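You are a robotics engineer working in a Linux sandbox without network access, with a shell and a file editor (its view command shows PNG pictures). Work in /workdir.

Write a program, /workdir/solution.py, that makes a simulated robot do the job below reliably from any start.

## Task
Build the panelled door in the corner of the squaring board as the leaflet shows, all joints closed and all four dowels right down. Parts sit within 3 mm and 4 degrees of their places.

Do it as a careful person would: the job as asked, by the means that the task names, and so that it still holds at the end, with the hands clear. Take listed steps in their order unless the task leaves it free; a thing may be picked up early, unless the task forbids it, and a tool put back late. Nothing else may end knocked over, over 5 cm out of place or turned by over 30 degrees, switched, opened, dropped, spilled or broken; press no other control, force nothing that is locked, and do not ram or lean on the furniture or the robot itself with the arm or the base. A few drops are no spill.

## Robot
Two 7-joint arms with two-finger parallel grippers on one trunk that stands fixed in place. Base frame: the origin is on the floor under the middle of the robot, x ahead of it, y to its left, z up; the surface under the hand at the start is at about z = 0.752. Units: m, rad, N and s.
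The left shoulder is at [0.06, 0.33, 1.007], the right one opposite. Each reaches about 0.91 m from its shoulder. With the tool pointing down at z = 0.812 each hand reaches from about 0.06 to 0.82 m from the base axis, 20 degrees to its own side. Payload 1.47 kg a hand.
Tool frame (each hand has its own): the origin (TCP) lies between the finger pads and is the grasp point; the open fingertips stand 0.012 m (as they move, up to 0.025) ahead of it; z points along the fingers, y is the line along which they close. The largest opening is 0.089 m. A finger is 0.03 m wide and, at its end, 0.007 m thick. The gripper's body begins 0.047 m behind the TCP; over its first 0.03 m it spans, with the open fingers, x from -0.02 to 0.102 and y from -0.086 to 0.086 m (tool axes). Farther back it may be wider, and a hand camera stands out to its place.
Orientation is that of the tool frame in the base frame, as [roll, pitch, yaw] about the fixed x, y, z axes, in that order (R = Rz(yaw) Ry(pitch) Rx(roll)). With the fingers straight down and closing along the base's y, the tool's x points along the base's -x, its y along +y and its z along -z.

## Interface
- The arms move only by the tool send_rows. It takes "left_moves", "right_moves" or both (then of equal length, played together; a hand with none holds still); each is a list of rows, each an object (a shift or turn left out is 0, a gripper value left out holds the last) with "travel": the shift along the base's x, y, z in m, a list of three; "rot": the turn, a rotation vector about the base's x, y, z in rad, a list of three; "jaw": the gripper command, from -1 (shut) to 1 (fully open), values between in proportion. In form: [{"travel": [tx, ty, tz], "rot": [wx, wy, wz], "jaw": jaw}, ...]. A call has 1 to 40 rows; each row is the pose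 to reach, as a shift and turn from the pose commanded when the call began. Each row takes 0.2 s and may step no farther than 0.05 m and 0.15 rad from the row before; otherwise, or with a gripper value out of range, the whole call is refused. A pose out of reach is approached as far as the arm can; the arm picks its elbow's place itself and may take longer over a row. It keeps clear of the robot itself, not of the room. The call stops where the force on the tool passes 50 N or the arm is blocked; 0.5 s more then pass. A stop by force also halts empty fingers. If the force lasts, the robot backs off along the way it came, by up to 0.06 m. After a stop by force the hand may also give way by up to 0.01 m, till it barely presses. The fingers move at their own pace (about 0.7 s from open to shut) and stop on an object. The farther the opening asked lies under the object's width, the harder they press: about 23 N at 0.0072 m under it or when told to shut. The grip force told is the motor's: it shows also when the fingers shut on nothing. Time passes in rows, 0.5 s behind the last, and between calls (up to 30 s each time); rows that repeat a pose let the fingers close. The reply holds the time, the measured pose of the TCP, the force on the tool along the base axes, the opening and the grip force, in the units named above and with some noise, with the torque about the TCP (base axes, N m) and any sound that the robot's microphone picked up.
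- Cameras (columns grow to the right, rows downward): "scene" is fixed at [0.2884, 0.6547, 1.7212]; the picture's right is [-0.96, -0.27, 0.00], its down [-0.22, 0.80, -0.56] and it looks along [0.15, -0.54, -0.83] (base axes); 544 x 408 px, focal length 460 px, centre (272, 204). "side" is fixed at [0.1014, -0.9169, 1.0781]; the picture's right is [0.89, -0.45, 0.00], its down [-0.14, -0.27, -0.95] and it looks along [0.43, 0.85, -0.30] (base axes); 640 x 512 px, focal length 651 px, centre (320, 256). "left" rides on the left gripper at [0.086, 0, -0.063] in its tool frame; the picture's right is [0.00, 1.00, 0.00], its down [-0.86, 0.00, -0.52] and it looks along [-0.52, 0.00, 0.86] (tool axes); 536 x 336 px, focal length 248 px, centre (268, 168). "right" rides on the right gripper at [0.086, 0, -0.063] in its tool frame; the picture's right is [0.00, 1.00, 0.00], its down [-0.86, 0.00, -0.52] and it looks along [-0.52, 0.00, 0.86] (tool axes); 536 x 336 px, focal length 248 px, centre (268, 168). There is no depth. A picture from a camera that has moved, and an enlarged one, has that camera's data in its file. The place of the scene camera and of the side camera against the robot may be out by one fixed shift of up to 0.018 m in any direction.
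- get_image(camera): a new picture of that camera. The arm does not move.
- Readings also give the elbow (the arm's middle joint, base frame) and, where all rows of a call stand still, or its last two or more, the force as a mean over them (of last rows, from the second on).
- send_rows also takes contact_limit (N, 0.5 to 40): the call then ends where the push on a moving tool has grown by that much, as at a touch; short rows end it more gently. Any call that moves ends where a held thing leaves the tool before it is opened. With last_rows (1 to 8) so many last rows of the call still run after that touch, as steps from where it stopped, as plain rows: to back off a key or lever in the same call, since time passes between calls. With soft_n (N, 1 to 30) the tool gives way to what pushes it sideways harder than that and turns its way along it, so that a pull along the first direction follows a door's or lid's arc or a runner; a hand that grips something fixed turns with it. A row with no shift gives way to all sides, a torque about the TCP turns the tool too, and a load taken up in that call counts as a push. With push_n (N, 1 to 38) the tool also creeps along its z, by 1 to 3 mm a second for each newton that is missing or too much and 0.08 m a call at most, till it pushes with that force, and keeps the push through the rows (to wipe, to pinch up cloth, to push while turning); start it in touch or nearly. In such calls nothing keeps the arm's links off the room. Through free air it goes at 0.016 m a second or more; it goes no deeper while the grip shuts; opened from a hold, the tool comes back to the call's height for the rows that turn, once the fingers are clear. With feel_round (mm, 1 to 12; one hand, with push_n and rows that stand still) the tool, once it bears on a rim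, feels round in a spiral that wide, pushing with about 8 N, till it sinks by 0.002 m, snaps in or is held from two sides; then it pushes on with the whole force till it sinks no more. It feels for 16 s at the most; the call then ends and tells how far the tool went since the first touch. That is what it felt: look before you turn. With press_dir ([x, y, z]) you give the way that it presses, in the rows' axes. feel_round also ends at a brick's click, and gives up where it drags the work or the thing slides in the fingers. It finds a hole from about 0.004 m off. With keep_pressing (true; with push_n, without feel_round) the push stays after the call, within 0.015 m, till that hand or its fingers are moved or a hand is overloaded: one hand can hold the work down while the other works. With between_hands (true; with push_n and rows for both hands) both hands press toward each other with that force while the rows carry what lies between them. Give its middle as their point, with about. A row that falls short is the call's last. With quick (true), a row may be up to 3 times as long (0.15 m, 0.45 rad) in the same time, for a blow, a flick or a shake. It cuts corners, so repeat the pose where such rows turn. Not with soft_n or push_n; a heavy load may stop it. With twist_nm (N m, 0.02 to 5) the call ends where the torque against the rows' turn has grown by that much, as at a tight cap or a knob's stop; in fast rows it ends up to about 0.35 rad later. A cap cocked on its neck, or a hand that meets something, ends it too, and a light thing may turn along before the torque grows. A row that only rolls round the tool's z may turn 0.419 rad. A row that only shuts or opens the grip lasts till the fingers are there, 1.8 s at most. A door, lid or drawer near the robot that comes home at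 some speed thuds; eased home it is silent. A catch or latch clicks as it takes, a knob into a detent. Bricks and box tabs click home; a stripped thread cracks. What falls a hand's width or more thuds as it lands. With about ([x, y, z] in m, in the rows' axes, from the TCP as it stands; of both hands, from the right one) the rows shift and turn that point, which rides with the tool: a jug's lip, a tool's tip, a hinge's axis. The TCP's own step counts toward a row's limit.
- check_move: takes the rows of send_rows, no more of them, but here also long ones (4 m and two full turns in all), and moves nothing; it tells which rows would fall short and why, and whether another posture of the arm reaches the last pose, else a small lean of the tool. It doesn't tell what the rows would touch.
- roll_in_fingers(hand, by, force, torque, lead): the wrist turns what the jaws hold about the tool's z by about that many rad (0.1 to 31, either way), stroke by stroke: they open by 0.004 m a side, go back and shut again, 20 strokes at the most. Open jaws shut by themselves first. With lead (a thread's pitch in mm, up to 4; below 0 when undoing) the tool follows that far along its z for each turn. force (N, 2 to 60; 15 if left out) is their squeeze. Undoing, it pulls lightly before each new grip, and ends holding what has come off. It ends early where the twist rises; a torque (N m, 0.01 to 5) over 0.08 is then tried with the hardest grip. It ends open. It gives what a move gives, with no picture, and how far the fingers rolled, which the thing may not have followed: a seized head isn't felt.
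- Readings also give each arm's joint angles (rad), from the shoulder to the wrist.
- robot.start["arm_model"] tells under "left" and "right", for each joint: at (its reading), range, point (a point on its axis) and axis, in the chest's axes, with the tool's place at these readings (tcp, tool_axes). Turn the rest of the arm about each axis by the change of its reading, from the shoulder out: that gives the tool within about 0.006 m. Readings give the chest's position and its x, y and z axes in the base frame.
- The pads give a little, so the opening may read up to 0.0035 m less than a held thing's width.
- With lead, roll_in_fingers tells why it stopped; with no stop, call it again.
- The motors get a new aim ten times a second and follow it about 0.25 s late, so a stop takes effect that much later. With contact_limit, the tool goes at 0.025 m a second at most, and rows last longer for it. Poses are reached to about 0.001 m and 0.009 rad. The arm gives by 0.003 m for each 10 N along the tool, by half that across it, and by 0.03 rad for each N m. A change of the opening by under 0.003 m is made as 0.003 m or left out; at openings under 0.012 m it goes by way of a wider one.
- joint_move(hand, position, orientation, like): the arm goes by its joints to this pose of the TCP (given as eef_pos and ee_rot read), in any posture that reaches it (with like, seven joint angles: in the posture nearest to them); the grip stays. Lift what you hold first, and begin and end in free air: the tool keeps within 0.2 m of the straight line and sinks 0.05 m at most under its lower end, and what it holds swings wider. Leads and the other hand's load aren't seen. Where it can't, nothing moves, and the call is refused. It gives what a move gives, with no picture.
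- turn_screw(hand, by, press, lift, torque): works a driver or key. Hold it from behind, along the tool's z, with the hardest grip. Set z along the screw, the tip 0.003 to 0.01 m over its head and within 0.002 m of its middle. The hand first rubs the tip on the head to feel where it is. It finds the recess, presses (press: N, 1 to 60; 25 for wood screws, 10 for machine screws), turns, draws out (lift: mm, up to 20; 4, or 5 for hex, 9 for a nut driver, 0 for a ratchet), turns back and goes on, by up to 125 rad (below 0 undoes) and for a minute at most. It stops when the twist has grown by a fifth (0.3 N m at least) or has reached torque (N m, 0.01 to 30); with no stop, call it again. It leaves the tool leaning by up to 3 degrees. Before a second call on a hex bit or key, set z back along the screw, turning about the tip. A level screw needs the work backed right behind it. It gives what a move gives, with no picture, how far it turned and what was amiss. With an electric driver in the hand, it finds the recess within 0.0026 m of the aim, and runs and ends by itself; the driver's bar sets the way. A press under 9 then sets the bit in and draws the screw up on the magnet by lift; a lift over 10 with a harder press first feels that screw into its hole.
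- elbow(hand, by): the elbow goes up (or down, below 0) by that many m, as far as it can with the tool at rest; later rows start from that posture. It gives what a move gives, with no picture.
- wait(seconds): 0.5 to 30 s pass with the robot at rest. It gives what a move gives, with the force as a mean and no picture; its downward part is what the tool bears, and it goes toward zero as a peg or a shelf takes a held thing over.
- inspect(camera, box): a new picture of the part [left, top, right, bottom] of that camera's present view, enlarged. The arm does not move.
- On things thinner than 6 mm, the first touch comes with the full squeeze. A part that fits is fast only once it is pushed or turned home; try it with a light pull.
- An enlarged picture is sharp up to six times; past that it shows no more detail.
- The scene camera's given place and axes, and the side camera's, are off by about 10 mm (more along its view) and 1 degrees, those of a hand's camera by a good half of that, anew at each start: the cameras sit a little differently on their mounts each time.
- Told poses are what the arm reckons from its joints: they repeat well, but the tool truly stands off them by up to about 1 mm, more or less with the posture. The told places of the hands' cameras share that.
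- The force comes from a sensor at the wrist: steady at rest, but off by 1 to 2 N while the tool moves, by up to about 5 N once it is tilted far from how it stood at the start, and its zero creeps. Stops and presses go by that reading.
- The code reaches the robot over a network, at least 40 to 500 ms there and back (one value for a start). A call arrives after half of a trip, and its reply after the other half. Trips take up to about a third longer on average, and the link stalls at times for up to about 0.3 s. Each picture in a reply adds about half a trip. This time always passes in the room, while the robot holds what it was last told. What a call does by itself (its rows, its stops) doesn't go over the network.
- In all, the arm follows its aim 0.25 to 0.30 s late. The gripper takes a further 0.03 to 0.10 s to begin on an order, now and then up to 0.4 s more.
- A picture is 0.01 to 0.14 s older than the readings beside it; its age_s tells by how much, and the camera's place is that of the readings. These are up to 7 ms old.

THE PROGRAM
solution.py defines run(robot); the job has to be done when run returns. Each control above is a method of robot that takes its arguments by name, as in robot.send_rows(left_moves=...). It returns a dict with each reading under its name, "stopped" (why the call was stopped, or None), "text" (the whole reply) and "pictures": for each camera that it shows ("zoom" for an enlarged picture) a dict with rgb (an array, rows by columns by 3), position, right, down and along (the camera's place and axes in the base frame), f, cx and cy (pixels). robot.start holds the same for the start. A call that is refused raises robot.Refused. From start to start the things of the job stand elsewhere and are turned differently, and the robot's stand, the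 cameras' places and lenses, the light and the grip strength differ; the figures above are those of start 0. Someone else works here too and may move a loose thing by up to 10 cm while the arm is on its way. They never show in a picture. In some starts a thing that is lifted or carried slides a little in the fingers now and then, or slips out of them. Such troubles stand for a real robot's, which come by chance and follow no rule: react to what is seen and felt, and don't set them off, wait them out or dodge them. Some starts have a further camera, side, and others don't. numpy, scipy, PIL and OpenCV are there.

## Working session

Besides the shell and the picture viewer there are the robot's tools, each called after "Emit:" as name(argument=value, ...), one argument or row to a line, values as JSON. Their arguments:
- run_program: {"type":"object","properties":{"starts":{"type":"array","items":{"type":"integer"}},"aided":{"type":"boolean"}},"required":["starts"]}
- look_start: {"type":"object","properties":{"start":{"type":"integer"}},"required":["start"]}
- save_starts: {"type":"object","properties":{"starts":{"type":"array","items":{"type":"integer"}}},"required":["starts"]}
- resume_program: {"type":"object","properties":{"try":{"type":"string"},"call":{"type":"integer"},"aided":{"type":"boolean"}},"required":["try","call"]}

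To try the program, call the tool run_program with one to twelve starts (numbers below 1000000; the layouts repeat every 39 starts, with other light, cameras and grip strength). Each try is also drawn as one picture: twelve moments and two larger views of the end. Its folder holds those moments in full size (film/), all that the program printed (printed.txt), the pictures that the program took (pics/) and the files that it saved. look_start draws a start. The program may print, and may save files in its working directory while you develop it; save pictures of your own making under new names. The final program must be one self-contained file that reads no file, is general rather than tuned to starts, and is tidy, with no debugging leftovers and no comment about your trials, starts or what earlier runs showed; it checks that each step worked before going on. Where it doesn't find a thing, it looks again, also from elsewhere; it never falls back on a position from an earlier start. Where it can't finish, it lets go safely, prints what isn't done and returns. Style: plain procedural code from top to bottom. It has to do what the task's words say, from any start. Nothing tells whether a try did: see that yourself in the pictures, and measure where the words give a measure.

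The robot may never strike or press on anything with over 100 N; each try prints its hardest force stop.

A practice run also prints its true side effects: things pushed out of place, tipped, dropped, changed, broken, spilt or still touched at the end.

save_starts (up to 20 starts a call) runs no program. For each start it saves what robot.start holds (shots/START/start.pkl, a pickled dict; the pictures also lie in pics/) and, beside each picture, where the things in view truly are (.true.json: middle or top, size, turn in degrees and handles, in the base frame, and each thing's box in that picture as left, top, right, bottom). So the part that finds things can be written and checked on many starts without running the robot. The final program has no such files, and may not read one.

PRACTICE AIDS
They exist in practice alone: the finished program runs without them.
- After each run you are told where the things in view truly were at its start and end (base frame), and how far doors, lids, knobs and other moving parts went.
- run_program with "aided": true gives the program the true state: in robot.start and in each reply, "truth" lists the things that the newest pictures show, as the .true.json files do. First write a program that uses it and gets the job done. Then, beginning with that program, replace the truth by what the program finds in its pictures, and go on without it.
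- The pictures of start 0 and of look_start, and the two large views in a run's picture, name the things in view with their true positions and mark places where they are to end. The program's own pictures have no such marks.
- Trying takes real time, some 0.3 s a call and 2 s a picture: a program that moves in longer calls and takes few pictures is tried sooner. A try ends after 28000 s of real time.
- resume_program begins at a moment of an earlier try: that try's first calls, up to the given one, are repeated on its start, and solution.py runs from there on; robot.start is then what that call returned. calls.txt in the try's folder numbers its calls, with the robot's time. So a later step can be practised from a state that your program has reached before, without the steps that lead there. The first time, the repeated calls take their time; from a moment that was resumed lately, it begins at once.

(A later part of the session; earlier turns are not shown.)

View /tmp/sheet_037_start34.png

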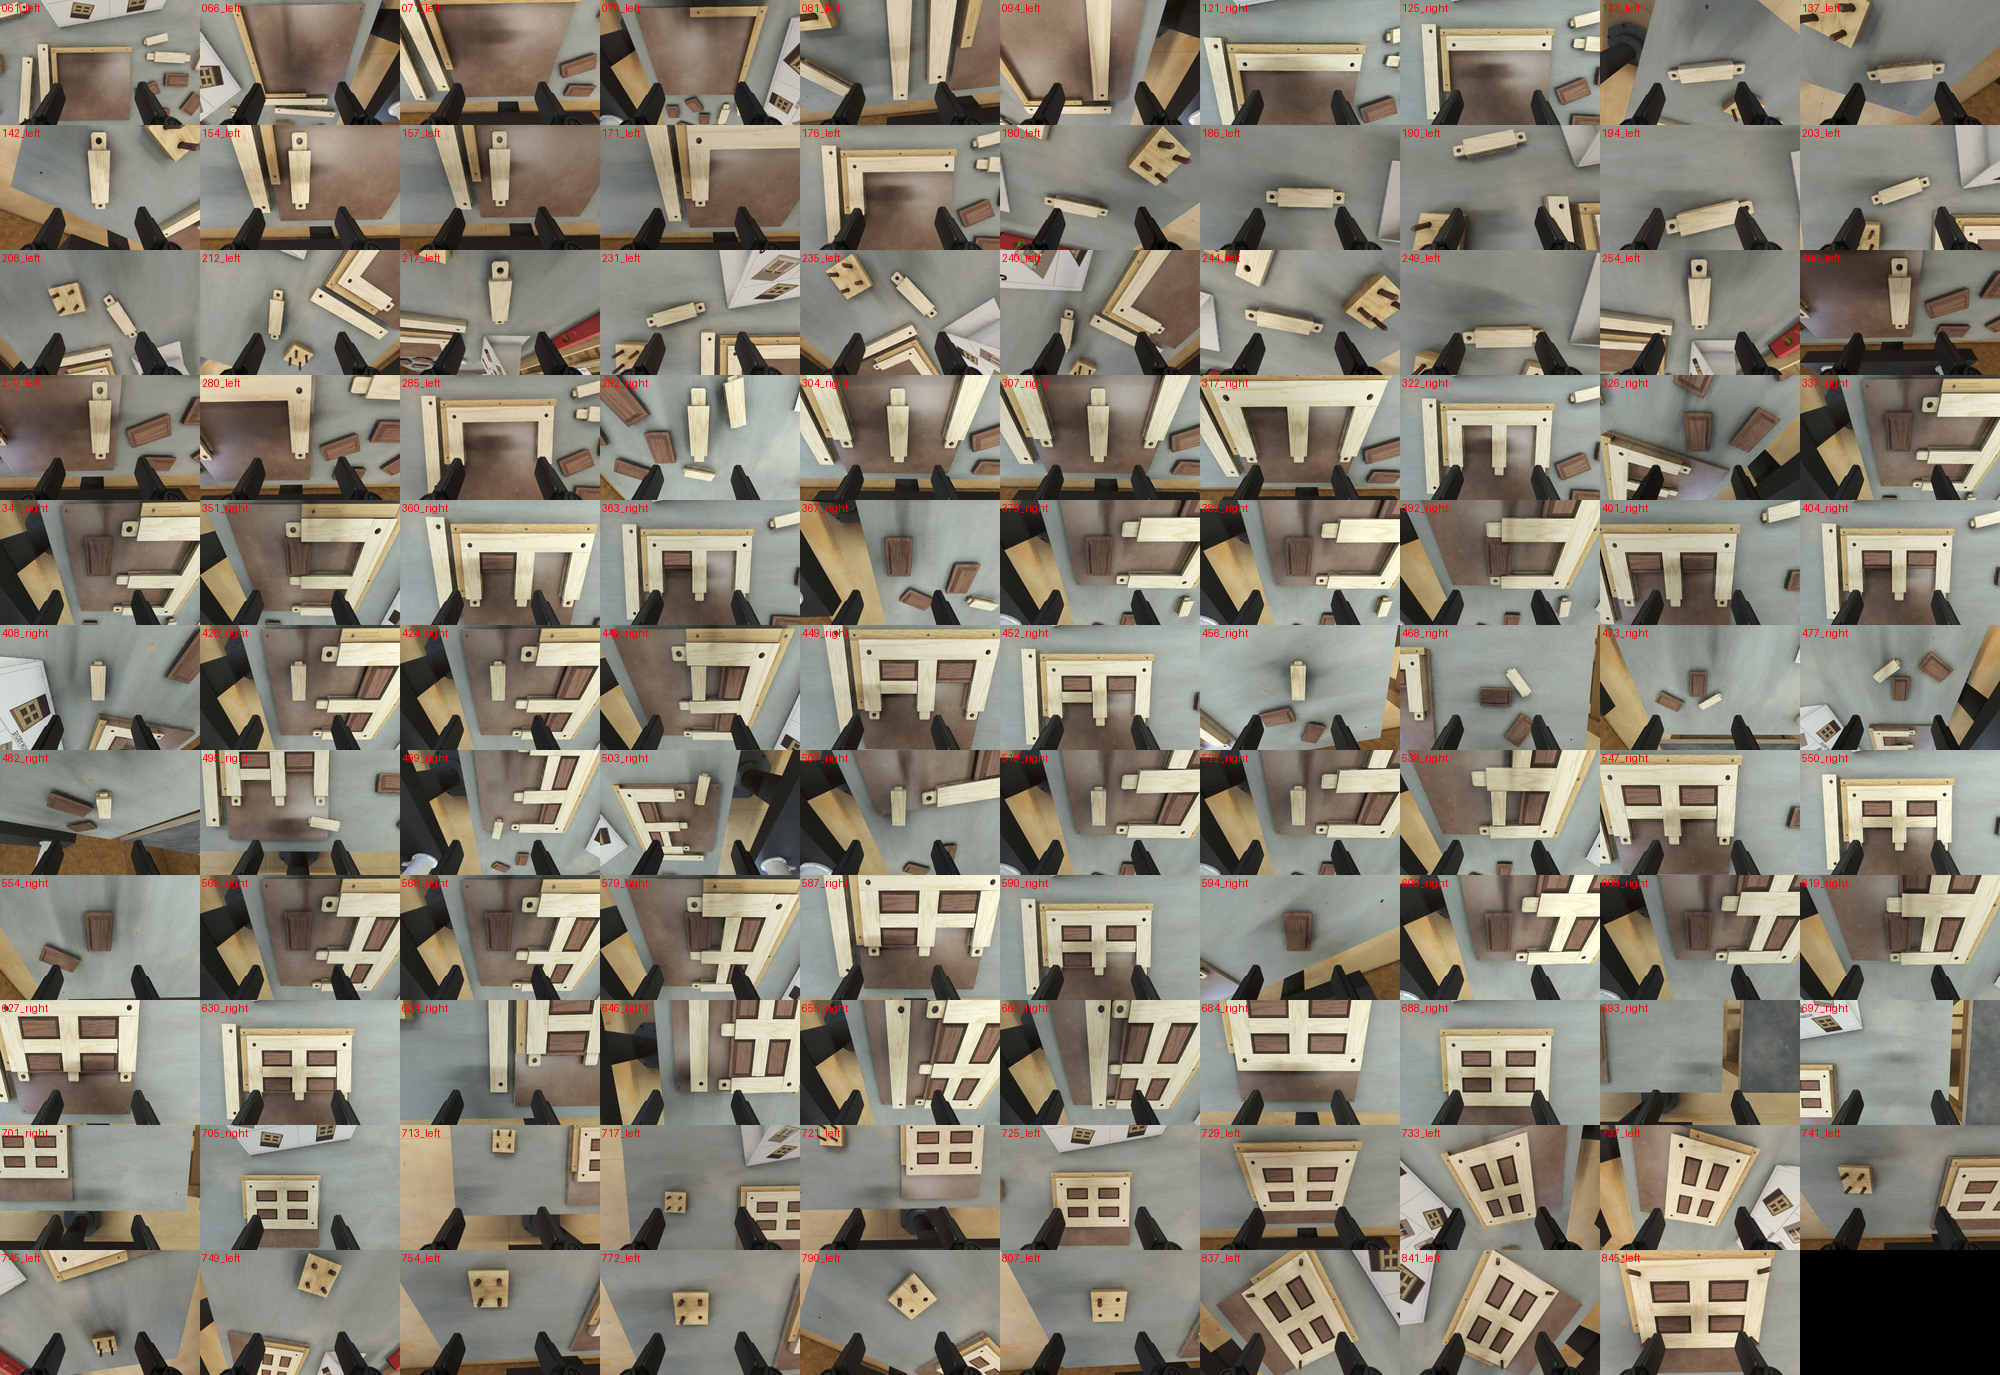

